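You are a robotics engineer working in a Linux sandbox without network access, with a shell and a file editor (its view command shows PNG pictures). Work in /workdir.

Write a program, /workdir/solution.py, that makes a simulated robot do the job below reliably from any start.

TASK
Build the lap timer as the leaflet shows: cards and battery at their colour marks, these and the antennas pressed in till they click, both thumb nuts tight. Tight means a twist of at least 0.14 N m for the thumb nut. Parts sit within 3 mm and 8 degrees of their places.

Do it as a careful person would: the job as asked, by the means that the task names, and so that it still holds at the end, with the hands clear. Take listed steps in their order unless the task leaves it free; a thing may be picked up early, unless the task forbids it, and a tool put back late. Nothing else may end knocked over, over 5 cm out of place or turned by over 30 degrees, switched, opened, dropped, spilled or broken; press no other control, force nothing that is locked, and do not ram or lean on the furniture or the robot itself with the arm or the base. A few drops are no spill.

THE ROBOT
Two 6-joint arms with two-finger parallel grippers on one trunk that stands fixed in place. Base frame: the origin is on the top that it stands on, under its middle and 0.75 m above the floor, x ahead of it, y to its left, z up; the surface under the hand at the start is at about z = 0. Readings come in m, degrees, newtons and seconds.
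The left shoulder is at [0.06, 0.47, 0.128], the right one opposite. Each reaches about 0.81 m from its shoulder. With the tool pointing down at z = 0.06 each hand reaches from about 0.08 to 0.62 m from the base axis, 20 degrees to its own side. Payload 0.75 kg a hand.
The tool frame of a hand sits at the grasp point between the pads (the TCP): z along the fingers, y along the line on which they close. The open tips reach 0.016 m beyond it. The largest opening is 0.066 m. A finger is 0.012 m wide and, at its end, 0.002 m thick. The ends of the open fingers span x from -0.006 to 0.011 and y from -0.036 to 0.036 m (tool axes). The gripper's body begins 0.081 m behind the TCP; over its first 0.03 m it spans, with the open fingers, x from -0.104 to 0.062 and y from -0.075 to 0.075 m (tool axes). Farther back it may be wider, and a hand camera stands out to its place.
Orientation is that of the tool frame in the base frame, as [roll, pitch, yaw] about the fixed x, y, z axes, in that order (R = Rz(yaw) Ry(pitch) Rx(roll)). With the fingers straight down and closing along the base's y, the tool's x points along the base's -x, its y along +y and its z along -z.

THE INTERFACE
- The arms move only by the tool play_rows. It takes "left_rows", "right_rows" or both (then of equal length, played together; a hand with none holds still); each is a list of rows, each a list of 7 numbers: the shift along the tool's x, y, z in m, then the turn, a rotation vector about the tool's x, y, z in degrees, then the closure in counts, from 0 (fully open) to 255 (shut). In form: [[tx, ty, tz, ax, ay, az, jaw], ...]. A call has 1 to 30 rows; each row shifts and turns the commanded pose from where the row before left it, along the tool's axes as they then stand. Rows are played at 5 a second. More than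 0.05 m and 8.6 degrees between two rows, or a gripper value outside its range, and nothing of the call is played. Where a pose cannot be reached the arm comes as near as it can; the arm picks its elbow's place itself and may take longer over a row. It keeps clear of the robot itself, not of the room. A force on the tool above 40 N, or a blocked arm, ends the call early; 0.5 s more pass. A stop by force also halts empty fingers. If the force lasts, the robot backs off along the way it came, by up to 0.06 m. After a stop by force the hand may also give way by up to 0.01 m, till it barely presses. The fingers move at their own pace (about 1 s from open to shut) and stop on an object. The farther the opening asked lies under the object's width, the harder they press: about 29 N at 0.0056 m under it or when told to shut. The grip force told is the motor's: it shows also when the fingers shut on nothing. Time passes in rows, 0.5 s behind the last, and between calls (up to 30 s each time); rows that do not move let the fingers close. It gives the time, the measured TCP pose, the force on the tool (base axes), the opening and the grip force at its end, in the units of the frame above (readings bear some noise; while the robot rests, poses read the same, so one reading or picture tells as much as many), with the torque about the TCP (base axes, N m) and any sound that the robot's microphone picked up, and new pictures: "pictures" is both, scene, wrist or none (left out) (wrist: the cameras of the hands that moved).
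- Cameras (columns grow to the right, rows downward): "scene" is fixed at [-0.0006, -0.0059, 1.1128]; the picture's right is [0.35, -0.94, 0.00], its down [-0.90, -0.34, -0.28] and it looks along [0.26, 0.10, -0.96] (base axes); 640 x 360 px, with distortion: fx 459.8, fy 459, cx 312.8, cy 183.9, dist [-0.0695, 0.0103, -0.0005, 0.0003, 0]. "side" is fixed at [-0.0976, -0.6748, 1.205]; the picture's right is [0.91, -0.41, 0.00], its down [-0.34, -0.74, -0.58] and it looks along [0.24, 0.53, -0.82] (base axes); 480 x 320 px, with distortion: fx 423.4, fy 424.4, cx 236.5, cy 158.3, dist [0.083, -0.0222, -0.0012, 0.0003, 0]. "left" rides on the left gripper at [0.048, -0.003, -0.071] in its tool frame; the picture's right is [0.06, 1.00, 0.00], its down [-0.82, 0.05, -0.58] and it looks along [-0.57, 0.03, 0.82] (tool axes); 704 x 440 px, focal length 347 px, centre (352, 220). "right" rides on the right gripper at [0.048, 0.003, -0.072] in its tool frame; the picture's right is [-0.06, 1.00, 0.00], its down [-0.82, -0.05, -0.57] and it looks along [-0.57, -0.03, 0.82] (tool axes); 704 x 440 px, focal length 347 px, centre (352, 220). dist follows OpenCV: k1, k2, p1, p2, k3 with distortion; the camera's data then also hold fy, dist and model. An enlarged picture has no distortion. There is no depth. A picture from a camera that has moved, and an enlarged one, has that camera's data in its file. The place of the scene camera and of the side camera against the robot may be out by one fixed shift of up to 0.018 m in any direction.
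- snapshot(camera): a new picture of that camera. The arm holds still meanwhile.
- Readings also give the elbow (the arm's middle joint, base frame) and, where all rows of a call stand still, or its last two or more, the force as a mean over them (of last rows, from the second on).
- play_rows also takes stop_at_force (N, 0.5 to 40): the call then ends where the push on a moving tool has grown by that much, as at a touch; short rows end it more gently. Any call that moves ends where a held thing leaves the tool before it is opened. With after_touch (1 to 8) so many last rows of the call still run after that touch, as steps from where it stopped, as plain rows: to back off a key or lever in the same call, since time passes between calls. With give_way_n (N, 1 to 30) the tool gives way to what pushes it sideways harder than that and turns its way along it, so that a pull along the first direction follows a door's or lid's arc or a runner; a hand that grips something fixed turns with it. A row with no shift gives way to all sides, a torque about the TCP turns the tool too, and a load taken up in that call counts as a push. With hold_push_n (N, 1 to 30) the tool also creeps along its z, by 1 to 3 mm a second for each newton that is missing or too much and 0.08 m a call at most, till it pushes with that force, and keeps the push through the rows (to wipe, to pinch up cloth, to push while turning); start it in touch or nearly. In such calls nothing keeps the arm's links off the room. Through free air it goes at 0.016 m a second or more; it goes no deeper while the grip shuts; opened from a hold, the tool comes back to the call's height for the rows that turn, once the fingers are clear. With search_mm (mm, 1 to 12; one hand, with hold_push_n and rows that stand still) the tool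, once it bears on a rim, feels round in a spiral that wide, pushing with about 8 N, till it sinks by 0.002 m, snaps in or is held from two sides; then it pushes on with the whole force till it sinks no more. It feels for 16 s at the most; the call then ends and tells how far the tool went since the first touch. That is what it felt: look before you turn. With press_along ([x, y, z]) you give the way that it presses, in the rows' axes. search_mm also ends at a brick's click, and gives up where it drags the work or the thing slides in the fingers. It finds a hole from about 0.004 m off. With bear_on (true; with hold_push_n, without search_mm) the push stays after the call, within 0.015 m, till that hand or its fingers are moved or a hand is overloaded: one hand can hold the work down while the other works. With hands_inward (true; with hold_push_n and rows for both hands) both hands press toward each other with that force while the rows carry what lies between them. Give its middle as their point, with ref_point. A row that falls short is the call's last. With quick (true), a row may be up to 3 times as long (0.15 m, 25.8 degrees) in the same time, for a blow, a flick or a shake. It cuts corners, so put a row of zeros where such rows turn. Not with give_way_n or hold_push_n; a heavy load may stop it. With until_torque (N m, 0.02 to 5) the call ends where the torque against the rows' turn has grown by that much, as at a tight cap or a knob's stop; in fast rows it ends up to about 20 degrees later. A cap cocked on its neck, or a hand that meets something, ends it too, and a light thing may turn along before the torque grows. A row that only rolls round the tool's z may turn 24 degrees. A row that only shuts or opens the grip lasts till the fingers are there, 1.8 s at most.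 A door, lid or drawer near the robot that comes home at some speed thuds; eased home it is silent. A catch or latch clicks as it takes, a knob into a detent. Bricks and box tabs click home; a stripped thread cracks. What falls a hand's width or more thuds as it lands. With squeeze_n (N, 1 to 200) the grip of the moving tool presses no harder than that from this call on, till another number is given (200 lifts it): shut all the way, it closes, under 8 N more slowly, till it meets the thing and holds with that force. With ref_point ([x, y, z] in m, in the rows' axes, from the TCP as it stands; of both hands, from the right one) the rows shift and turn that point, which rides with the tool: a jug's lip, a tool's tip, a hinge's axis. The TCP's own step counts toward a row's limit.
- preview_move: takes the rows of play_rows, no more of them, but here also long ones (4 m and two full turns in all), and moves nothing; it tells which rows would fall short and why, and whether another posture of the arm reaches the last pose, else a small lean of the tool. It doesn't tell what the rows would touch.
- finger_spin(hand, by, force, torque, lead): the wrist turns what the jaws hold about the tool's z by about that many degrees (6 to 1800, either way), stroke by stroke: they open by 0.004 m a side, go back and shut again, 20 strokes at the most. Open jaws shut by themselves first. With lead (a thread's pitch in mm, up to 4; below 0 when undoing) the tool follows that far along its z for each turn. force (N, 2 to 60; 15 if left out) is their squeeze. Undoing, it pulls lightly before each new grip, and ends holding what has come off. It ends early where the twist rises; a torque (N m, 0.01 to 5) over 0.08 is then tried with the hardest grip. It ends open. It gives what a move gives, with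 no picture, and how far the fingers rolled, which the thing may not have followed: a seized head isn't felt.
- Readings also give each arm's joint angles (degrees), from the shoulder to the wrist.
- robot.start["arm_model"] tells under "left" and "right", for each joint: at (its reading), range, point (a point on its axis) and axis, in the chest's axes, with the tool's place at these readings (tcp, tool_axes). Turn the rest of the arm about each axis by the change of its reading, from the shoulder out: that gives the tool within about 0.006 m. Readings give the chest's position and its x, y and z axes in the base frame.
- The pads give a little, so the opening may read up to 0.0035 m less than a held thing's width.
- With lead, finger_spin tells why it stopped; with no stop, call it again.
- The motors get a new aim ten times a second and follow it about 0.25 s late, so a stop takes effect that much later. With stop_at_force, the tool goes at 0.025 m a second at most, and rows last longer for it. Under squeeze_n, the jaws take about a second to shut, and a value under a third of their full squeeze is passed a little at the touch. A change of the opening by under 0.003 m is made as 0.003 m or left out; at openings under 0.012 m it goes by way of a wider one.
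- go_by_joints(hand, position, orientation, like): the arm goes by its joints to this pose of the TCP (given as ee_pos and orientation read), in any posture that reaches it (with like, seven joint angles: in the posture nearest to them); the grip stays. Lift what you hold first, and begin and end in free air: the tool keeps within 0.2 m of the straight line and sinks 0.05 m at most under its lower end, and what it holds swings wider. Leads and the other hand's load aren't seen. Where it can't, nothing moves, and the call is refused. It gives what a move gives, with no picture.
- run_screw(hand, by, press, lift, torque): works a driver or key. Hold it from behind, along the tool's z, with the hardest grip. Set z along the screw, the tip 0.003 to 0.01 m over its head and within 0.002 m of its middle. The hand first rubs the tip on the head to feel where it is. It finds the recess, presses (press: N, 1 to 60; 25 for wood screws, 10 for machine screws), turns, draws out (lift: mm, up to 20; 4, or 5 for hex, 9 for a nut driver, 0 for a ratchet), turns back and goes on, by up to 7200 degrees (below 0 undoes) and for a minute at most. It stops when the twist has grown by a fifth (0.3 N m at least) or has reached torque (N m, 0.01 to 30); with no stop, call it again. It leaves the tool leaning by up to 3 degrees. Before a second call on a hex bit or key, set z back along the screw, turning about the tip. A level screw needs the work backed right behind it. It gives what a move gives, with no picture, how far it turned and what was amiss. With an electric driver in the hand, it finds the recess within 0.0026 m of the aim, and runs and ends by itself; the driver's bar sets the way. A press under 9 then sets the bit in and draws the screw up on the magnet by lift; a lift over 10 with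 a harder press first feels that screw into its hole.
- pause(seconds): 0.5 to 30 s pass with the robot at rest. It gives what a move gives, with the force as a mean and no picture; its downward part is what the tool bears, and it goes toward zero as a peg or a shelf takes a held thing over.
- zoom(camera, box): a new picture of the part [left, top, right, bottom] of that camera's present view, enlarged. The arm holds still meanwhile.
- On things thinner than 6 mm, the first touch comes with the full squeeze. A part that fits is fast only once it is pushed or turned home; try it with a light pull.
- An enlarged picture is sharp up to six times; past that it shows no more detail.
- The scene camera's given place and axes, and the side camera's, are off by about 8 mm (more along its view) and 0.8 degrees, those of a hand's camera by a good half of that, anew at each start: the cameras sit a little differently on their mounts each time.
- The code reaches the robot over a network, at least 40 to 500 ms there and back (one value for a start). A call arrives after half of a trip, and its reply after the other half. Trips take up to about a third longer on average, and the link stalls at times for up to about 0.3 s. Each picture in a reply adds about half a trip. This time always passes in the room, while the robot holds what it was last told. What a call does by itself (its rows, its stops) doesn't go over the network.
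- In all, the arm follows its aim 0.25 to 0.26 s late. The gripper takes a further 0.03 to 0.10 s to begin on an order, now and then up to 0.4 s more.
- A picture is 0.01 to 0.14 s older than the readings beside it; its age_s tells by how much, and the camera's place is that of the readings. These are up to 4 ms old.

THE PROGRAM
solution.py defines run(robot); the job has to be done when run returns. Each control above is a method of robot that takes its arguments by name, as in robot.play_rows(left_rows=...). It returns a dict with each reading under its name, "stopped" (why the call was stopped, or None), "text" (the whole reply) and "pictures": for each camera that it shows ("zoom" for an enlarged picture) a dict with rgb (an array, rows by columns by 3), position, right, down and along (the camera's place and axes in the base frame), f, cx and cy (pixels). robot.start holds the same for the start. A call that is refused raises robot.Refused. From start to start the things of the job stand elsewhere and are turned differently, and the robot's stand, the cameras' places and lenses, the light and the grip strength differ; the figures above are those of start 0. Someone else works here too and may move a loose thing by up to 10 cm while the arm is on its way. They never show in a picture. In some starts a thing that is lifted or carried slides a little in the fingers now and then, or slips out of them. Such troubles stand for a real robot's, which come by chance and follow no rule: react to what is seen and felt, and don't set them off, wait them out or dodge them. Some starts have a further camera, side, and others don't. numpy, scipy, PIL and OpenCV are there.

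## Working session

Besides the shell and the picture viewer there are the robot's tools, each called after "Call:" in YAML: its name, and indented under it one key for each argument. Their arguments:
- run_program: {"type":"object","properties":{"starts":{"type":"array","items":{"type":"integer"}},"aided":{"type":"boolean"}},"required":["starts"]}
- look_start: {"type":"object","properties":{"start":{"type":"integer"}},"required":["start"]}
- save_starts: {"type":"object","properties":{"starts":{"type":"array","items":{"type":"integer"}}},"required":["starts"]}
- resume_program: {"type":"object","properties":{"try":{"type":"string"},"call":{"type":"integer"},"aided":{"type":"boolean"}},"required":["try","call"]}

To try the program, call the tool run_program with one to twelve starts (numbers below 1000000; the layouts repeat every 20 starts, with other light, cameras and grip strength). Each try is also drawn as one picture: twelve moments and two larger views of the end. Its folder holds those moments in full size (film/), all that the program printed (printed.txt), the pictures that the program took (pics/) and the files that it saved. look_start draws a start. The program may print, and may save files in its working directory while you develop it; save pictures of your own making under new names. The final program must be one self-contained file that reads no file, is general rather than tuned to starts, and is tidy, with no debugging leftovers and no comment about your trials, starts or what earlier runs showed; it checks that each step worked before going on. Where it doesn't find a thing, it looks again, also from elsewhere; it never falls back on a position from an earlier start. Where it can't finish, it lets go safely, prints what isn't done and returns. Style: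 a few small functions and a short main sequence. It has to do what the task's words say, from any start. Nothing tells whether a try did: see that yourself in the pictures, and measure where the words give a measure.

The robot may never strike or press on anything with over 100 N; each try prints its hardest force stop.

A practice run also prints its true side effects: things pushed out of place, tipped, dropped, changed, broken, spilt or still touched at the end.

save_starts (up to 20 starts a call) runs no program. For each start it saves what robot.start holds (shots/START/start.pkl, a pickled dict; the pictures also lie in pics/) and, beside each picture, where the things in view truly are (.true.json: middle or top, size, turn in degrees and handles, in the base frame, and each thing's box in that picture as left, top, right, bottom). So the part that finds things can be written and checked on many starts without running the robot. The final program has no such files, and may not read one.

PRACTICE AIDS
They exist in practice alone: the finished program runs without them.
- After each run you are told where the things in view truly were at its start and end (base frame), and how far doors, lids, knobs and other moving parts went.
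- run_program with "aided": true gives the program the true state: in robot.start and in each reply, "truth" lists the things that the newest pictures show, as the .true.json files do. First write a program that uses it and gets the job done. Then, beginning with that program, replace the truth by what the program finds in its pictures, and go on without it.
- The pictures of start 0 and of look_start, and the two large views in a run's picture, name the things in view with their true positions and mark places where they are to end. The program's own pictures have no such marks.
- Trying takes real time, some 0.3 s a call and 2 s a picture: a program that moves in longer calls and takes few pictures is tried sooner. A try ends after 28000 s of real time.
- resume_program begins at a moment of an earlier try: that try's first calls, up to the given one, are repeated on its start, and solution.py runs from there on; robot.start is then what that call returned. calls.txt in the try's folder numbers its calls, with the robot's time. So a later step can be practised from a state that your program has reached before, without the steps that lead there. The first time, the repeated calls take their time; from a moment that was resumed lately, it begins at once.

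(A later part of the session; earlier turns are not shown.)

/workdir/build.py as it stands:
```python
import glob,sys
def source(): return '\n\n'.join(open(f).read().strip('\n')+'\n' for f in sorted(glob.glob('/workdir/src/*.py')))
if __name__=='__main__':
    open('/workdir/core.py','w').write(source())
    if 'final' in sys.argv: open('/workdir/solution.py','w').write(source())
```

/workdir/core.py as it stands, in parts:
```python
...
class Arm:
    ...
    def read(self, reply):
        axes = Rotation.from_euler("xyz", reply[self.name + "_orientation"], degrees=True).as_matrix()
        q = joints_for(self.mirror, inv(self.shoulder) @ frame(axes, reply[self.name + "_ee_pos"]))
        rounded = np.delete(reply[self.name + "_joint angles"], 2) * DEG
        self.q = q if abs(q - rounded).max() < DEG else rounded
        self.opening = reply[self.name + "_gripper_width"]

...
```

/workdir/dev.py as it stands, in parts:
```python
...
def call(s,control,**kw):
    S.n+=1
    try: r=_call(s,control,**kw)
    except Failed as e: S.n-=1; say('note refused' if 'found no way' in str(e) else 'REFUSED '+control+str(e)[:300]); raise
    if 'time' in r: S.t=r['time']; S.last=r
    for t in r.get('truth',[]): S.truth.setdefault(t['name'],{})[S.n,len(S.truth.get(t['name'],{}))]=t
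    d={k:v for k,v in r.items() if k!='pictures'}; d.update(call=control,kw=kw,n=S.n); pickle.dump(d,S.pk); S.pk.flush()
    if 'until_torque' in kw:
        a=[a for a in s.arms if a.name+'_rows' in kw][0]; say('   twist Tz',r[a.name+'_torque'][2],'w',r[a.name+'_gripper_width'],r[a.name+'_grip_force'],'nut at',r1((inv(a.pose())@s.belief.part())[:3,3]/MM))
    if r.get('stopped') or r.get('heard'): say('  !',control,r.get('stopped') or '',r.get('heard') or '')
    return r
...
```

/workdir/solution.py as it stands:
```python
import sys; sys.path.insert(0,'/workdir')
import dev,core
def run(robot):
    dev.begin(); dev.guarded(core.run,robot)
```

Call:
run_program:
  starts: [320,321,322,323,325,326,328,329,333,334,337,338]
  aided: true

```text
start 320: the program ran to its end; ended at 1188 s after 882 calls; force stops 0; side effects: none; picture: runs/038_start320/film.png
truly, at the start (base frame, m): timer base middle [0.346, 0.02, 0.031], turned -90.0 degrees; timer cover middle [0.461, 0.395, 0.02], turned 115.0 degrees; receiver card middle [0.265, 0.308, 0.025], turned -159.0 degrees; receiver card middle [0.238, 0.379, 0.025], turned -159.0 degrees; receiver card middle [0.279, 0.273, 0.026], turned -159.0 degrees; receiver card middle [0.251, 0.344, 0.025], turned -159.0 degrees; timer battery middle [0.203, 0.129, 0.011], turned -56.0 degrees; thumb nut middle [0.401, -0.19, 0.007], turned 154.0 degrees; thumb nut middle [0.124, -0.289, 0.007], turned 78.0 degrees; antenna middle [0.342, -0.206, 0.043], turned 177.0 degrees; antenna middle [0.34, -0.253, 0.043], turned 177.0 degrees; antenna middle [0.337, -0.301, 0.043], turned 177.0 degrees; antenna middle [0.334, -0.349, 0.043], turned 177.0 degrees; antenna holder middle [0.338, -0.277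, 0.007], turned -93.0 degrees; card holder middle [0.269, 0.306, 0.007], turned -69.0 degrees; leaflet middle [0.577, 0.006, 0.133], turned -86.0 degrees
truly, at the end (base frame, m): timer base middle [0.344, 0.02, 0.031], turned -90.0 degrees; timer cover middle [0.325, 0.02, 0.036], turned 90.0 degrees; receiver card middle [0.324, 0.1, 0.029], turned 180.0 degrees; receiver card middle [0.324, 0.064, 0.029], turned -180.0 degrees; receiver card middle [0.324, 0.028, 0.029], turned -180.0 degrees; receiver card middle [0.325, -0.008, 0.029], turned -179.0 degrees; timer battery middle [0.326, -0.052, 0.03], turned -180.0 degrees; thumb nut middle [0.324, 0.132, 0.061], turned -17.0 degrees; thumb nut middle [0.325, -0.092, 0.062], turned -73.0 degrees; antenna middle [0.38, 0.101, 0.045], turned 163.0 degrees; antenna middle [0.381, 0.047, 0.045], turned -18.0 degrees; antenna middle [0.381, -0.007, 0.045], turned -51.0 degrees; antenna middle [0.381, -0.061, 0.045], turned -141.0 degrees; card holder middle [0.266, 0.306, 0.007], turned -69.0 degrees; cracked boom middle [0.268, 0.691, 0.024], turned -82.0 degrees; antenna holder middle [0.337, -0.279, 0.007], turned -93.0 degrees

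start 321: the program ran to its end; ended at 1231 s after 931 calls; force stops 0; side effects: none; picture: runs/038_start321/film.png
truly, at the start (base frame, m): timer base middle [0.346, -0.08, 0.031], turned -90.0 degrees; timer cover middle [0.352, 0.191, 0.02], turned -81.0 degrees; receiver card middle [0.227, 0.197, 0.025], turned 173.0 degrees; receiver card middle [0.236, 0.273, 0.025], turned 173.0 degrees; receiver card middle [0.223, 0.16, 0.026], turned 174.0 degrees; receiver card middle [0.231, 0.235, 0.025], turned 174.0 degrees; timer battery middle [0.218, -0.051, 0.011], turned -99.0 degrees; thumb nut middle [0.223, -0.144, 0.007], turned 5.0 degrees; thumb nut middle [0.212, -0.239, 0.007], turned -21.0 degrees; antenna middle [0.383, -0.266, 0.043], turned -169.0 degrees; antenna middle [0.392, -0.314, 0.043], turned -169.0 degrees; antenna middle [0.401, -0.361, 0.043], turned -169.0 degrees; antenna middle [0.411, -0.408, 0.043], turned -169.0 degrees; card holder middle [0.23, 0.194, 0.007], turned -96.0 degrees; antenna holder middle [0.397, -0.337, 0.007], turned -79.0 degrees; leaflet middle [0.61, 0.002, 0.133], turned -88.0 degrees
truly, at the end (base frame, m): timer base middle [0.34, -0.078, 0.031], turned -91.0 degrees; timer cover middle [0.322, -0.078, 0.036], turned -91.0 degrees; receiver card middle [0.322, 0.002, 0.029], turned 180.0 degrees; receiver card middle [0.321, -0.034, 0.029], turned -1.0 degrees; receiver card middle [0.321, -0.07, 0.029], turned 179.0 degrees; receiver card middle [0.321, -0.106, 0.029], turned 179.0 degrees; timer battery middle [0.321, -0.15, 0.03], turned 179.0 degrees; thumb nut middle [0.322, 0.034, 0.061], turned -120.0 degrees; thumb nut middle [0.32, -0.19, 0.062], turned -167.0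 degrees; antenna middle [0.378, 0.003, 0.045], turned 1.0 degrees; antenna middle [0.377, -0.051, 0.045], turned -126.0 degrees; antenna middle [0.377, -0.105, 0.045], turned -67.0 degrees; antenna middle [0.376, -0.159, 0.045], turned -47.0 degrees; cracked boom middle [0.268, 0.591, 0.024], turned -82.0 degrees; antenna holder middle [0.395, -0.338, 0.007], turned -79.0 degrees; card holder middle [0.226, 0.194, 0.007], turned -97.0 degrees

start 322: the program ran to its end; ended at 1420 s after 921 calls; force stops 0; side effects: none; picture: runs/038_start322/film.png
truly, at the start (base frame, m): timer base middle [0.287, -0.029, 0.031], turned -36.0 degrees; timer cover middle [0.482, 0.32, 0.02], turned -119.0 degrees; receiver card middle [0.325, 0.235, 0.026], turned -175.0 degrees; receiver card middle [0.318, 0.31, 0.025], turned -175.0 degrees; receiver card middle [0.328, 0.197, 0.026], turned -175.0 degrees; receiver card middle [0.321, 0.273, 0.025], turned -175.0 degrees; timer battery middle [0.213, 0.152, 0.011], turned 75.0 degrees; thumb nut middle [0.239, -0.239, 0.007], turned 128.0 degrees; thumb nut middle [0.316, -0.358, 0.007], turned -115.0 degrees; antenna middle [0.392, -0.203, 0.043], turned -166.0 degrees; antenna middle [0.404, -0.25, 0.043], turned -166.0 degrees; antenna middle [0.416, -0.296, 0.043], turned -166.0 degrees; antenna middle [0.428, -0.343, 0.043], turned -166.0 degrees; card holder middle [0.328, 0.232, 0.007], turned -85.0 degrees; antenna holder middle [0.41, -0.273, 0.007], turned -76.0 degrees; leaflet middle [0.587, -0.068, 0.133], turned -94.0 degrees
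truly, at the end (base frame, m): timer base middle [0.286, -0.028, 0.031], turned -38.0 degrees; timer cover middle [0.275, -0.043, 0.036], turned 142.0 degrees; receiver card middle [0.212, 0.006, 0.029], turned -127.0 degrees; receiver card middle [0.24, -0.016, 0.029], turned -127.0 degrees; receiver card middle [0.268, -0.038, 0.029], turned -128.0 degrees; receiver card middle [0.297, -0.06, 0.029], turned 52.0 degrees; timer battery middle [0.331, -0.088, 0.029], turned -128.0 degrees; thumb nut middle [0.186, 0.026, 0.061], turned 24.0 degrees; thumb nut middle [0.363, -0.112, 0.062], turned 67.0 degrees; antenna middle [0.245, 0.051, 0.045], turned 58.0 degrees; antenna middle [0.288, 0.018, 0.045], turned -63.0 degrees; antenna middle [0.33, -0.016, 0.045], turned -152.0 degrees; antenna middle [0.373, -0.049, 0.045], turned -132.0 degrees; cracked boom middle [0.268, 0.641, 0.024], turned -82.0 degrees; card holder middle [0.323, 0.232, 0.007], turned -84.0 degrees; antenna holder middle [0.408, -0.274, 0.007], turned -75.0 degrees

start 323: the program ran to its end; ended at 1444 s after 974 calls; force stops 0; side effects: none; picture: runs/038_start323/film.png
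truly, at the start (base frame, m): timer base middle [0.227, 0.052, 0.031], turned -23.0 degrees; timer cover middle [0.365, 0.319, 0.02], turned -96.0 degrees; receiver card middle [0.256, 0.305, 0.025], turned 180.0 degrees; receiver card middle [0.257, 0.381, 0.025], turned 179.0 degrees; receiver card middle [0.257, 0.344, 0.025], turned 180.0 degrees; timer battery middle [0.192, 0.219, 0.011], turned 57.0 degrees; thumb nut middle [0.265, -0.119, 0.007], turned 42.0 degrees; thumb nut middle [0.124, -0.131, 0.007], turned -134.0 degrees; antenna middle [0.378, -0.151, 0.043], turned 161.0 degrees; antenna middle [0.362, -0.197, 0.043], turned 161.0 degrees; antenna middle [0.346, -0.242, 0.043], turned 161.0 degrees; antenna middle [0.331, -0.287, 0.043], turned 161.0 degrees; card holder middle [0.259, 0.302, 0.007], turned -90.0 degrees; antenna holder middle [0.354, -0.219, 0.007], turned -109.0 degrees; leaflet middle [0.547, 0.031, 0.133], turned -96.0 degrees
truly, at the end (base frame, m): timer base middle [0.227, 0.06, 0.031], turned -30.0 degrees; timer cover middle [0.219, 0.044, 0.036], turned -30.0 degrees; receiver card middle [0.18, 0.065, 0.029], turned -119.0 degrees; timer battery middle [0.28, 0.008, 0.029], turned -120.0 degrees; thumb nut middle [0.121, 0.099, 0.061], turned 0.0 degrees; thumb nut middle [0.315, -0.012, 0.062], turned -65.0 degrees; antenna middle [0.175, 0.132, 0.045], turned 173.0 degrees; antenna middle [0.222, 0.106, 0.045], turned 37.0 degrees; antenna middle [0.269, 0.079, 0.045], turned -44.0 degrees; antenna middle [0.316, 0.052, 0.045], turned 43.0 degrees; card holder middle [0.254, 0.303, 0.007], turned -90.0 degrees; cracked boom middle [0.218, 0.691, 0.024], turned -82.0 degrees; antenna holder middle [0.352,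 -0.221, 0.007], turned -109.0 degrees

start 325: the program ran to its end; ended at 1223 s after 1006 calls; force stops 0; side effects: none; picture: runs/038_start325/film.png
truly, at the start (base frame, m): timer base middle [0.256, -0.035, 0.031], turned 178.0 degrees; timer cover middle [0.349, 0.295, 0.02], turned 92.0 degrees; receiver card middle [0.233, 0.2, 0.025], turned 171.0 degrees; receiver card middle [0.244, 0.275, 0.025], turned 171.0 degrees; receiver card middle [0.227, 0.163, 0.026], turned 172.0 degrees; receiver card middle [0.238, 0.238, 0.025], turned 172.0 degrees; timer battery middle [0.039, 0.131, 0.011], turned -3.0 degrees; thumb nut middle [0.197, -0.139, 0.007], turned -5.0 degrees; thumb nut middle [0.108, -0.193, 0.007], turned -7.0 degrees; antenna middle [0.366, -0.177, 0.043], turned 171.0 degrees; antenna middle [0.359, -0.224, 0.043], turned 171.0 degrees; antenna middle [0.351, -0.272, 0.043], turned 171.0 degrees; antenna middle [0.344, -0.319, 0.043], turned 171.0 degrees; antenna holder middle [0.355, -0.248, 0.007], turned -99.0 degrees; leaflet middle [0.528, -0.055, 0.133], turned -93.0 degrees; card holder middle [0.235, 0.196, 0.007], turned -98.0 degrees
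truly, at the end (base frame, m): timer base middle [0.256, -0.04, 0.031], turned 177.0 degrees; timer cover middle [0.257, -0.021, 0.036], turned 177.0 degrees; receiver card middle [0.337, -0.025, 0.029], turned 87.0 degrees; receiver card middle [0.301, -0.023, 0.029], turned -93.0 degrees; receiver card middle [0.265, -0.021, 0.029], turned -93.0 degrees; receiver card middle [0.229, -0.019, 0.029], turned -93.0 degrees; timer battery middle [0.185, -0.017, 0.029], turned 87.0 degrees; thumb nut middle [0.369, -0.027, 0.061], turned -164.0 degrees; thumb nut middle [0.145, -0.014, 0.062], turned 127.0 degrees; antenna middle [0.335, -0.081, 0.045], turned 106.0 degrees; antenna middle [0.281, -0.078, 0.045], turned -172.0 degrees; antenna middle [0.227, -0.075, 0.045], turned 132.0 degrees; antenna middle [0.173, -0.072, 0.045], turned -56.0 degrees; cracked boom middle [0.218, 0.691, 0.024], turned -82.0 degrees; card holder middle [0.231, 0.198, 0.007], turned -98.0 degrees; antenna holder middle [0.353, -0.25, 0.007], turned -99.0 degrees

start 326: the program ran to its end; ended at 1353 s after 933 calls; force stops 0; side effects: none; picture: runs/038_start326/film.png
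truly, at the start (base frame, m): timer base middle [0.29, -0.059, 0.031], turned -175.0 degrees; timer cover middle [0.373, 0.212, 0.02], turned -83.0 degrees; receiver card middle [0.26, 0.27, 0.025], turned -176.0 degrees; receiver card middle [0.254, 0.346, 0.025], turned -176.0 degrees; receiver card middle [0.263, 0.233, 0.026], turned -176.0 degrees; receiver card middle [0.257, 0.308, 0.025], turned -176.0 degrees; timer battery middle [0.262, 0.086, 0.011], turned 157.0 degrees; thumb nut middle [0.105, -0.11, 0.007], turned 123.0 degrees; thumb nut middle [0.172, -0.203, 0.007], turned -8.0 degrees; antenna middle [0.339, -0.209, 0.043], turned -167.0 degrees; antenna middle [0.349, -0.256, 0.043], turned -167.0 degrees; antenna middle [0.36, -0.302, 0.043], turned -167.0 degrees; antenna middle [0.371, -0.349, 0.043], turned -167.0 degrees; card holder middle [0.263, 0.267, 0.007], turned -86.0 degrees; leaflet middle [0.553, -0.005, 0.133], turned -85.0 degrees; antenna holder middle [0.355, -0.279, 0.007], turned -77.0 degrees
truly, at the end (base frame, m): timer base middle [0.289, -0.066, 0.031], turned -175.0 degrees; timer cover middle [0.287, -0.048, 0.036], turned 4.0 degrees; receiver card middle [0.367, -0.041, 0.029], turned -85.0 degrees; receiver card middle [0.331, -0.043, 0.029], turned 95.0 degrees; receiver card middle [0.295, -0.046, 0.029], turned 95.0 degrees; receiver card middle [0.259, -0.049, 0.029], turned -85.0 degrees; timer battery middle [0.215, -0.053, 0.029], turned 95.0 degrees; thumb nut middle [0.176, -0.056, 0.062], turned -116.0 degrees; thumb nut middle [0.399, -0.038, 0.061], turned -134.0 degrees; antenna middle [0.372, -0.096, 0.045], turned -90.0 degrees; antenna middle [0.319, -0.101, 0.045], turned -151.0 degrees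; antenna middle [0.265, -0.105, 0.045], turned -132.0 degrees; antenna middle [0.211, -0.109, 0.045], turned -133.0 degrees; cracked boom middle [0.218, 0.691, 0.024], turned -82.0 degrees; card holder middle [0.258, 0.267, 0.007], turned -86.0 degrees; antenna holder middle [0.354, -0.28, 0.007], turned -77.0 degrees

start 328: the program ran to its end; ended at 1325 s after 946 calls; force stops 0; side effects: none; picture: runs/038_start328/film.png
truly, at the start (base frame, m): timer base middle [0.222, 0.026, 0.031], turned 21.0 degrees; timer cover middle [0.371, 0.277, 0.02], turned 110.0 degrees; receiver card middle [0.134, 0.3, 0.026], turned 165.0 degrees; receiver card middle [0.154, 0.373, 0.025], turned 165.0 degrees; receiver card middle [0.124, 0.264, 0.026], turned 165.0 degrees; receiver card middle [0.144, 0.337, 0.025], turned 165.0 degrees; timer battery middle [0.248, 0.195, 0.011], turned -11.0 degrees; thumb nut middle [0.222, -0.131, 0.007], turned -144.0 degrees; thumb nut middle [0.234, -0.179, 0.007], turned 116.0 degrees; antenna middle [0.326, -0.153, 0.043], turned -167.0 degrees; antenna middle [0.337, -0.2, 0.043], turned -167.0 degrees; antenna middle [0.347, -0.247, 0.043], turned -167.0 degrees; antenna middle [0.358, -0.293, 0.043], turned -167.0 degrees; card holder middle [0.136, 0.296, 0.007], turned -105.0 degrees; leaflet middle [0.556, 0.074, 0.133], turned -90.0 degrees; antenna holder middle [0.342, -0.223, 0.007], turned -77.0 degrees
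truly, at the end (base frame, m): timer base middle [0.221, 0.03, 0.031], turned 22.0 degrees; timer cover middle [0.228, 0.013, 0.036], turned 22.0 degrees; receiver card middle [0.153, -0.017, 0.029], turned 111.0 degrees; receiver card middle [0.187, -0.004, 0.029], turned 112.0 degrees; receiver card middle [0.22, 0.009, 0.029], turned 112.0 degrees; receiver card middle [0.254, 0.023, 0.03], turned 112.0 degrees; timer battery middle [0.295, 0.039, 0.029], turned -68.0 degrees; thumb nut middle [0.124, -0.029, 0.061], turned 61.0 degrees; thumb nut middle [0.332, 0.053, 0.062], turned -51.0 degrees; antenna middle [0.132, 0.034, 0.045], turned -142.0 degrees; antenna middle [0.182, 0.054, 0.045], turned 158.0 degrees; antenna middle [0.233, 0.074, 0.045], turned 27.0 degrees; antenna middle [0.283, 0.094, 0.045], turned -122.0 degrees; card holder middle [0.133, 0.296, 0.007], turned -104.0 degrees; cracked boom middle [0.218, 0.741, 0.024], turned -82.0 degrees; antenna holder middle [0.34, -0.225, 0.007], turned -77.0 degrees
cover: stopped (left hand): the held thing left the tool; the commanded pose is now the measured one

start 329: the program ran to its end; ended at 1332 s after 910 calls; force stops 0; side effects: none; picture: runs/038_start329/film.png
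truly, at the start (base frame, m): timer base middle [0.296, -0.13, 0.031], turned -90.0 degrees; timer cover middle [0.054, 0.194, 0.02], turned -70.0 degrees; receiver card middle [0.261, 0.162, 0.025], turned -171.0 degrees; receiver card middle [0.248, 0.237, 0.025], turned -171.0 degrees; receiver card middle [0.266, 0.125, 0.026], turned -171.0 degrees; receiver card middle [0.254, 0.2, 0.025], turned -171.0 degrees; timer battery middle [0.17, -0.014, 0.011], turned 37.0 degrees; thumb nut middle [0.133, -0.148, 0.007], turned 21.0 degrees; thumb nut middle [0.155, -0.377, 0.007], turned -102.0 degrees; antenna middle [0.297, -0.327, 0.043], turned -166.0 degrees; antenna middle [0.308, -0.374, 0.043], turned -166.0 degrees; antenna middle [0.319, -0.421, 0.043], turned -166.0 degrees; antenna middle [0.331, -0.467, 0.043], turned -166.0 degrees; antenna holder middle [0.314, -0.397, 0.007], turned -76.0 degrees; cracked boom middle [0.218, 0.541, 0.024], turned -82.0 degrees; leaflet middle [0.533, -0.189, 0.133], turned -100.0 degrees
truly, at the end (base frame, m): timer base middle [0.284, -0.135, 0.031], turned -90.0 degrees; timer cover middle [0.266, -0.136, 0.036], turned -90.0 degrees; timer battery middle [0.265, -0.207, 0.029], turned 180.0 degrees; thumb nut middle [0.265, -0.023, 0.061], turned -131.0 degrees; thumb nut middle [0.265, -0.247, 0.062], turned 151.0 degrees; antenna middle [0.321, -0.054, 0.045], turned 167.0 degrees; antenna middle [0.321, -0.108, 0.045], turned -125.0 degrees; antenna middle [0.321, -0.162, 0.045], turned -47.0 degrees; antenna middle [0.321, -0.216, 0.045], turned 167.0 degrees; cracked boom middle [0.218, 0.541, 0.024], turned -82.0 degrees; antenna holder middle [0.312, -0.398, 0.007], turned -76.0 degrees; card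 holder middle [0.263, 0.16, 0.007], turned -80.0 degrees

start 333: the program ran to its end; ended at 1302 s after 984 calls; force stops 0; side effects: none; picture: runs/038_start333/film.png
truly, at the start (base frame, m): timer base middle [0.201, 0.006, 0.031], turned 179.0 degrees; timer cover middle [0.452, 0.186, 0.02], turned 9.0 degrees; receiver card middle [0.206, 0.224, 0.025], turned 179.0 degrees; receiver card middle [0.206, 0.3, 0.025], turned 179.0 degrees; receiver card middle [0.205, 0.186, 0.026], turned 180.0 degrees; receiver card middle [0.206, 0.262, 0.025], turned 180.0 degrees; timer battery middle [0.266, 0.169, 0.011], turned -91.0 degrees; thumb nut middle [0.163, -0.284, 0.007], turned 98.0 degrees; thumb nut middle [0.054, -0.201, 0.007], turned -6.0 degrees; antenna middle [0.246, -0.132, 0.043], turned -177.0 degrees; antenna middle [0.248, -0.18, 0.043], turned -177.0 degrees; antenna middle [0.25, -0.228, 0.043], turned -177.0 degrees; antenna middle [0.252, -0.276, 0.043], turned -177.0 degrees; card holder middle [0.209, 0.22, 0.007], turned -90.0 degrees; leaflet middle [0.499, -0.135, 0.133], turned -94.0 degrees; antenna holder middle [0.249, -0.204, 0.007], turned -87.0 degrees
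truly, at the end (base frame, m): timer base middle [0.233, 0.032, 0.031], turned 178.0 degrees; timer cover middle [0.234, 0.05, 0.036], turned -2.0 degrees; receiver card middle [0.314, 0.048, 0.029], turned -92.0 degrees; receiver card middle [0.278, 0.05, 0.029], turned -92.0 degrees; receiver card middle [0.242, 0.051, 0.029], turned -92.0 degrees; receiver card middle [0.206, 0.052, 0.029], turned -92.0 degrees; timer battery middle [0.162, 0.053, 0.029], turned 88.0 degrees; thumb nut middle [0.122, 0.055, 0.062], turned 36.0 degrees; thumb nut middle [0.346, 0.047, 0.061], turned -104.0 degrees; antenna middle [0.313, -0.008, 0.045], turned -166.0 degrees; antenna middle [0.259, -0.006, 0.045], turned 172.0 degrees; antenna middle [0.205, -0.004, 0.045], turned -157.0 degrees; antenna middle [0.151, -0.002, 0.045], turned -77.0 degrees; cracked boom middle [0.168, 0.591, 0.024], turned -82.0 degrees; card holder middle [0.206, 0.221, 0.007], turned -91.0 degrees; antenna holder middle [0.247, -0.206, 0.007], turned -87.0 degrees

start 334: the program ran to its end; ended at 1435 s after 985 calls; force stops 0; side effects: none; picture: runs/038_start334/film.png
truly, at the start (base frame, m): timer base middle [0.145, -0.15, 0.031], turned 92.0 degrees; timer cover middle [0.427, 0.329, 0.02], turned -79.0 degrees; receiver card middle [0.143, 0.21, 0.026], turned 166.0 degrees; receiver card middle [0.162, 0.283, 0.025], turned 165.0 degrees; receiver card middle [0.134, 0.173, 0.026], turned 166.0 degrees; receiver card middle [0.152, 0.246, 0.025], turned 166.0 degrees; timer battery middle [0.272, 0.056, 0.011], turned 169.0 degrees; thumb nut middle [0.241, -0.232, 0.007], turned -25.0 degrees; thumb nut middle [0.278, -0.162, 0.007], turned -173.0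 degrees; antenna middle [0.332, -0.218, 0.043], turned 180.0 degrees; antenna middle [0.332, -0.266, 0.043], turned 180.0 degrees; antenna middle [0.332, -0.314, 0.043], turned 180.0 degrees; antenna middle [0.332, -0.362, 0.043], turned 180.0 degrees; leaflet middle [0.478, -0.093, 0.133], turned -89.0 degrees; antenna holder middle [0.332, -0.29, 0.007], turned -90.0 degrees; card holder middle [0.145, 0.205, 0.007], turned -104.0 degrees
truly, at the end (base frame, m): timer base middle [0.14, -0.154, 0.031], turned 89.0 degrees; timer cover middle [0.159, -0.153, 0.036], turned -91.0 degrees; receiver card middle [0.158, -0.234, 0.03], turned 179.0 degrees; receiver card middle [0.158, -0.198, 0.029], turned -1.0 degrees; receiver card middle [0.159, -0.162, 0.029], turned 179.0 degrees; receiver card middle [0.16, -0.126, 0.029], turned -1.0 degrees; timer battery middle [0.16, -0.082, 0.029], turned -1.0 degrees; thumb nut middle [0.158, -0.266, 0.061], turned -116.0 degrees; thumb nut middle [0.161, -0.042, 0.062], turned -31.0 degrees; antenna middle [0.102, -0.234, 0.045], turned -151.0 degrees; antenna middle [0.103, -0.18, 0.045], turned -137.0 degrees; antenna middle [0.104, -0.126, 0.045], turned -131.0 degrees; antenna middle [0.105, -0.072, 0.045], turned -99.0 degrees; cracked boom middle [0.218, 0.641, 0.024], turned -82.0 degrees; antenna holder middle [0.331, -0.291, 0.007], turned -90.0 degrees; card holder middle [0.143, 0.206, 0.007], turned -104.0 degrees

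start 337: the program ran to its end; ended at 1568 s after 937 calls; force stops 0; side effects: none; picture: runs/038_start337/film.png
truly, at the start (base frame, m): timer base middle [0.3, 0.05, 0.031], turned -23.0 degrees; timer cover middle [0.361, 0.334, 0.02], turned 76.0 degrees; receiver card middle [0.214, 0.312, 0.026], turned 166.0 degrees; receiver card middle [0.233, 0.386, 0.026], turned 166.0 degrees; receiver card middle [0.205, 0.275, 0.026], turned 166.0 degrees; receiver card middle [0.223, 0.349, 0.026], turned 166.0 degrees; timer battery middle [0.194, 0.233, 0.026], turned 166.0 degrees; thumb nut middle [0.234, -0.165, 0.007], turned 67.0 degrees; thumb nut middle [0.131, -0.169, 0.007], turned -97.0 degrees; antenna middle [0.452, -0.178, 0.043], turned 159.0 degrees; antenna middle [0.435, -0.222, 0.043], turned 159.0 degrees; antenna middle [0.418, -0.267, 0.043], turned 159.0 degrees; antenna middle [0.401, -0.312, 0.043], turned 159.0 degrees; antenna holder middle [0.426, -0.245, 0.007], turned -111.0 degrees; leaflet middle [0.592, 0.105, 0.133], turned -88.0 degrees; card holder middle [0.213, 0.308, 0.007], turned -104.0 degrees
truly, at the end (base frame, m): timer base middle [0.3, 0.051, 0.031], turned -26.0 degrees; timer cover middle [0.292, 0.035, 0.036], turned 154.0 degrees; receiver card middle [0.22, 0.069, 0.029], turned -115.0 degrees; receiver card middle [0.252, 0.053, 0.029], turned -115.0 degrees; receiver card middle [0.284, 0.038, 0.029], turned -116.0 degrees; receiver card middle [0.317, 0.022, 0.029], turned -115.0 degrees; timer battery middle [0.357, 0.003, 0.029], turned -116.0 degrees; thumb nut middle [0.191, 0.082, 0.061], turned -56.0 degrees; thumb nut middle [0.393, -0.014, 0.062], turned 89.0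 degrees; antenna middle [0.243, 0.12, 0.045], turned -175.0 degrees; antenna middle [0.291, 0.096, 0.045], turned 176.0 degrees; antenna middle [0.34, 0.073, 0.045], turned 169.0 degrees; antenna middle [0.389, 0.05, 0.045], turned -134.0 degrees; card holder middle [0.212, 0.309, 0.007], turned -104.0 degrees; cracked boom middle [0.268, 0.691, 0.024], turned -82.0 degrees; antenna holder middle [0.425, -0.246, 0.007], turned -111.0 degrees

start 338: the program ran to its end; ended at 1492 s after 1008 calls; force stops 0; side effects: none; picture: runs/038_start338/film.png
truly, at the start (base frame, m): timer base middle [0.327, -0.066, 0.031], turned -94.0 degrees; timer cover middle [0.27, 0.223, 0.02], turned 102.0 degrees; receiver card middle [0.153, 0.162, 0.025], turned 178.0 degrees; receiver card middle [0.154, 0.238, 0.025], turned 179.0 degrees; receiver card middle [0.152, 0.125, 0.026], turned 179.0 degrees; receiver card middle [0.153, 0.2, 0.025], turned 179.0 degrees; timer battery middle [0.042, -0.08, 0.011], turned -105.0 degrees; thumb nut middle [0.231, -0.166, 0.007], turned -92.0 degrees; thumb nut middle [0.118, -0.261, 0.007], turned 143.0 degrees; antenna middle [0.271, -0.276, 0.043], turned 174.0 degrees; antenna middle [0.266, -0.324, 0.043], turned 174.0 degrees; antenna middle [0.26, -0.372, 0.043], turned 174.0 degrees; antenna middle [0.255, -0.419, 0.043], turned 174.0 degrees; leaflet middle [0.508, -0.035, 0.133], turned -89.0 degrees; antenna holder middle [0.263, -0.348, 0.007], turned -96.0 degrees; card holder middle [0.155, 0.159, 0.007], turned -91.0 degrees
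truly, at the end (base frame, m): timer base middle [0.321, -0.068, 0.031], turned -96.0 degrees; timer cover middle [0.302, -0.066, 0.036], turned 84.0 degrees; receiver card middle [0.31, 0.014, 0.029], turned -6.0 degrees; receiver card middle [0.306, -0.022, 0.029], turned 175.0 degrees; receiver card middle [0.302, -0.058, 0.029], turned 174.0 degrees; receiver card middle [0.299, -0.094, 0.029], turned -7.0 degrees; timer battery middle [0.294, -0.138, 0.029], turned 174.0 degrees; thumb nut middle [0.313, 0.045, 0.061], turned -165.0 degrees; thumb nut middle [0.29, -0.177, 0.062], turned -168.0 degrees; antenna middle [0.366, 0.009, 0.045], turned -40.0 degrees; antenna middle [0.36, -0.045, 0.045], turned 131.0 degrees; antenna middle [0.355, -0.099, 0.045], turned 121.0 degrees; antenna middle [0.349, -0.152, 0.045], turned 140.0 degrees; cracked boom middle [0.168, 0.591, 0.024], turned -82.0 degrees; antenna holder middle [0.262, -0.349, 0.007], turned -96.0 degrees; boom middle [0.192, 0.801, 0.024], turned -120.0 degrees
antenna 2: the antenna 2 twists in the fingers
antenna 2: the antenna 2 is not where it was
```

```bash
cd /workdir; python3 lg.py 038 | sed 's/note refused//g' | grep -E "^038|<|BAD|END|p8.*p8" | cut -c1-700
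```

```text
038_start320 SURV SURV 
  845 antenna 4 right w18 tilt0 p8:1.2(-0.1,-0.8) SNAP p12:0.3 p16:0.3 END 881 t1188 lands 95
038_start321 SURV SURV 
  894 antenna 4 right w18 tilt0 p8:0.5(1.4,-0.8) p12:0.3 p16:0.1 SNAP p20:-1.0 p24:-1.1 END 931 t1231 lands 105
038_start322 SURV SURV 
  880 antenna 4 right w18 tilt0 p8:1.5(-0.3,-1.0) p12:1.5 p16:1.3 p20:1.3 SNAP p24:0.2 p28:0.2 END 921 t1420 lands 108
038_start323 SURV SURV 
  859 antenna 2 right w18 tilt15 BAD879cover0/8 p8:1.7(0.1,-0.5) SNAP p12:0.7 p16:0.6 
  896 antenna 3 right w18 tilt15 BAD916cover0/8 p8:2.0(-0.1,-0.9) SNAP p12:0.7 p16:0.7 
  933 antenna 4 right w18 tilt15 BAD954cover0/8 p8:3.9(0.6,-0.3) SNAP p12:2.9 p16:2.8 END 973 t1444 lands 115
038_start325 SURV SURV 
  963 antenna 4 right w18 tilt0 p8:1.5(-0.3,0.5) p12:1.3 p16:1.2 SNAP p20:-0.1 p24:-0.2 END 1006 t1223 lands 128
038_start326 SURV SURV 
  60 red card left w34 tilt30 p8:5.4(1.7,1.7) p12:5.2 p16:5.2 p20:5.1 p8:1.6(-0.5,0.1) SNAP p12:-1.0 p16:-1.2 
  890 antenna 4 right w18 tilt0 p8:0.6(0.1,1.5) p12:0.5 p16:0.2 SNAP p20:-0.6 p24:-0.6 END 933 t1353 lands 109
038_start328 SURV SURV 
  246 cover left w58 tilt0 [stopped (left hand): the held thing left the tool; the commanded pose ] <264 FAILED stopped (left hand): the held thing left the tool; the commanded pose is > SURV 
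  895 antenna 4 right w18 tilt30  p8:1.5(-1.3,0.1) p12:1.3 p16:0.6 SNAP p20:-0.6 p24:-1.1 END 944 t1325 lands 107
038_start329 SURV SURV 
  873 antenna 4 right w18 tilt0 p8:0.6(-0.2,-1.5) p12:0.4 SNAP p16:-0.3 p20:-0.3 END 909 t1332 lands 103
038_start333 SURV SURV 
  924 antenna 4 right w18 tilt0 p8:7.4(1.2,-0.6) p12:7.3 p16:7.3 p20:7.4 p8:1.3(-0.1,1.0) p12:1.0 SNAP p16:0.3 p20:0.3 END 984 t1302 lands 106
038_start334 SURV SURV 
  109 yellow card left w34 tilt30 p8:6.4(-1.4,-1.7) p12:6.4 p16:6.4 p20:6.3 p8:2.8(-0.7,-0.3) SNAP p12:-0.3 p16:-0.4 
  948 antenna 4 right w18 tilt0 BAD966base26/71 p8:1.1(-1.6,0.0) p12:0.9 SNAP p16:0.1 p20:0.1 END 985 t1435 lands 117
038_start337 SURV SURV 
  891 antenna 4 right w18 tilt30 p8:1.2(-0.7,-1.6) p12:1.0 p16:0.8 SNAP p20:-0.3 p24:-0.4 END 937 t1568 lands 107
038_start338 SURV SURV 
  771 antenna 1 right w18 tilt15 BAD792cover8/14 p8:0.7(1.0,-0.8) p12:0.6 p16:0.5 SNAP p20:-0.5 p24:-0.6 
  812 antenna 2 right w18 tilt0 p8:3.5(-0.0,0.1) p12:3.4 p16:3.4 p20:3.3 p24:2.9 <854 FAILED the antenna 2 twists in the fingers> SURV BAD879part46/139 <879 FAILED the antenna 2 is not where it was> SURV p8:1.0(0.5,-0.7) p12:0.7 SNAP p16:-0.0 p20:-0.2 
  966 antenna 4 right w18 tilt0 p8:0.7(0.7,-1.5) p12:0.5 SNAP p16:-0.3 p20:-0.4 END 1008 t1492 lands 112
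```

```bash
cd /workdir && awk '$1>=828 && $1<=915' runs/038_start338/log.txt | cut -c1-150; awk '$1>=246 && $1<=300' runs/038_start328/log.txt | cut -c1-170
```

```text
 828 t1195 INSERT 
 833    see part 93/134  J0 -0.3 0.8 4.9 0.7 0.1 0.0 | res -1.4 0.2 4.1 0.3 0.8 0.0
 833    see cover 126/137   -0.1 -3.3 -0.4 -0.1 -0.1 -2.2 | res 0.4 -1.0 -0.4 -0.1 -0.1 -0.4
 833    see base 144/144   0.4 -1.9 -0.8 0.0 -0.1 -0.6 | res 0.2 -0.5 -0.7 0.0 -0.1 -0.1
 837    land -1.4 0.6 0.7
 841    land -0.3 0.8 -0.1
 845    land -0.8 -0.7 -2.1
 849    land 0.7 0.0 0.8
 850    press 8 -0.0 0.1 3.5 tilt 0.1 F -3.9 -4.4 9.1
 851    press 12 -0.0 0.0 3.4 tilt 0.1 F -1.8 -2.0 12.4
 852    press 16 -0.0 -0.1 3.4 tilt 0.1 F 1.6 1.4 18.3
 853    press 20 -0.0 -0.2 3.3 tilt 0.1 F 2.4 4.1 23.0
 854    press 24 1.8 -2.4 2.9 tilt 0.7 F -5.4 -6.2 21.4
 854 FAILED the antenna 2 twists in the fingers
 854 t1232 STAND_BACK 
 856 t1234 SURVEY
 867    see base 634/671   -1.1 1.4 -4.5 -0.3 0.1 -0.0 | res -0.5 1.4 -3.6 -0.1 0.1 -0.0
 867   base 314.0 -65.0 -95.7 | le_(406,-32) an(176,-466) an(254,-369) an(249,-416) missing []
 873    see part 85/102   -4.0 -0.2 5.1 0.1 3.8 0.0 | res 0.1 -0.4 0.1 0.0 0.1 0.0
 875 t1285 INSERT 
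 879    see part 46/139 BAD J0 -1.5 0.0 2.8 0.2 2.0 -0.1 | res -1.5 0.0 2.8 0.2 2.0 -0.1
 879 FAILED the antenna 2 is not where it was
 879 t1292 STAND_BACK 
 881 t1294 SURVEY
 892    see base 631/671   -0.5 1.3 -3.7 -0.2 0.1 0.0 | res -0.4 1.2 -3.1 -0.1 0.0 -0.0
 892   base 314.0 -64.9 -95.7 | le_(406,-32) an(172,-467) an(254,-369) an(249,-417) missing []
 898    see part 69/88   0.7 0.3 4.7 0.4 -0.3 0.0 | res -0.1 0.2 -0.1 0.3 0.1 0.0
 900 t1344 INSERT 
 904    see part 100/132  J1 -0.3 0.7 -0.6 0.8 0.2 0.0 | res 0.0 0.3 -0.2 0.5 -0.0 0.0
 904    see cover 96/109   1.0 0.6 -0.2 -0.1 0.1 -0.2 | res 0.2 0.0 -0.2 -0.1 0.1 -0.0
 904    see base 146/153   -0.1 -0.6 -0.1 0.0 -0.0 -0.1 | res 0.0 -0.1 -0.1 0.0 -0.0 -0.0
 907    land -1.4 1.0 0.6
 911    land -0.2 0.2 0.3
 915    land -0.5 0.3 -0.6
 246 t341 CHECKPOINT 5
 246 t341 TAKE cover left w58 tilt0 at 377.1 279.5 0.0
 252    see cover 278/278   -0.2 -0.3 0.8 0.2 -0.0 -0.2 | res -0.2 -0.0 0.8 0.0 -0.0 -0.0
 255    land -0.2 -1.1 0.1
 256    see cover 276/276   -0.3 0.1 0.5 0.1 -0.0 0.0 | res -0.2 -0.0 0.5 0.0 -0.0 0.0
 259    land -0.2 -0.0 -0.3
 261    shut 57.2
 263 t362 INSERT 
 264   ! go_by_joints stopped (left hand): the held thing left the tool; the commanded pose is now the measured one 
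 264 FAILED stopped (left hand): the held thing left the tool; the commanded pose is now the measured one
 264 t365 STAND_BACK 
 267 t368 SURVEY
 277    see base 585/836   -3.6 0.8 8.5 -0.0 0.0 -0.3 | res -2.6 0.4 6.3 -0.0 0.0 -0.0
 277   base 230.1 26.2 21.0 | le_(468,76) co(389,290) th(230,-130) th(242,-179) an(334,-153) an(345,-200) an(356,-247) an(367,-294) missing []
 277 t371 TAKE cover left w58 tilt0 at 389.3 289.8 0.0
 280    see cover 277/278   -0.4 0.5 0.5 0.2 -0.0 -0.2 | res -0.1 -0.0 0.4 0.1 -0.0 -0.0
 283    land -0.3 -0.4 -0.3
 284    see cover 276/276   -0.2 -0.0 0.4 0.1 0.0 0.1 | res -0.1 -0.0 0.4 0.0 0.0 0.0
 287    land -0.1 0.1 0.5
 289    shut 57.2
 291 t406 INSERT 
 295    see cover 265/269  J0 -3.4 0.0 -5.0 0.1 -0.0 0.1 | res -0.0 -0.0 0.1 -0.0 -0.1 0.0
 295    see base 127/128   0.0 -0.0 0.2 0.0 -0.0 0.2 | res -0.1 -0.0 0.1 0.0 0.0 0.0
 299    see cover 265/269   -0.1 0.0 0.2 0.1 -0.1 0.0 | res -0.0 -0.0 0.1 0.0 -0.0 0.0
```

```bash
cd /workdir && python3 build.py final && cp solution.py keep/solution_039.py && python3 -c "import ast;ast.parse(open('solution.py').read())" && awk 'length>120' solution.py | wc -l && grep -nE "open\(|import " solution.py
```

```text
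0
2:import functools
3:import itertools
5:import cv2
6:import numpy as np
7:from numpy.linalg import inv, norm
8:from scipy.ndimage import gaussian_filter1d
9:from scipy.spatial import ConvexHull
10:from scipy.spatial.transform import Rotation
```

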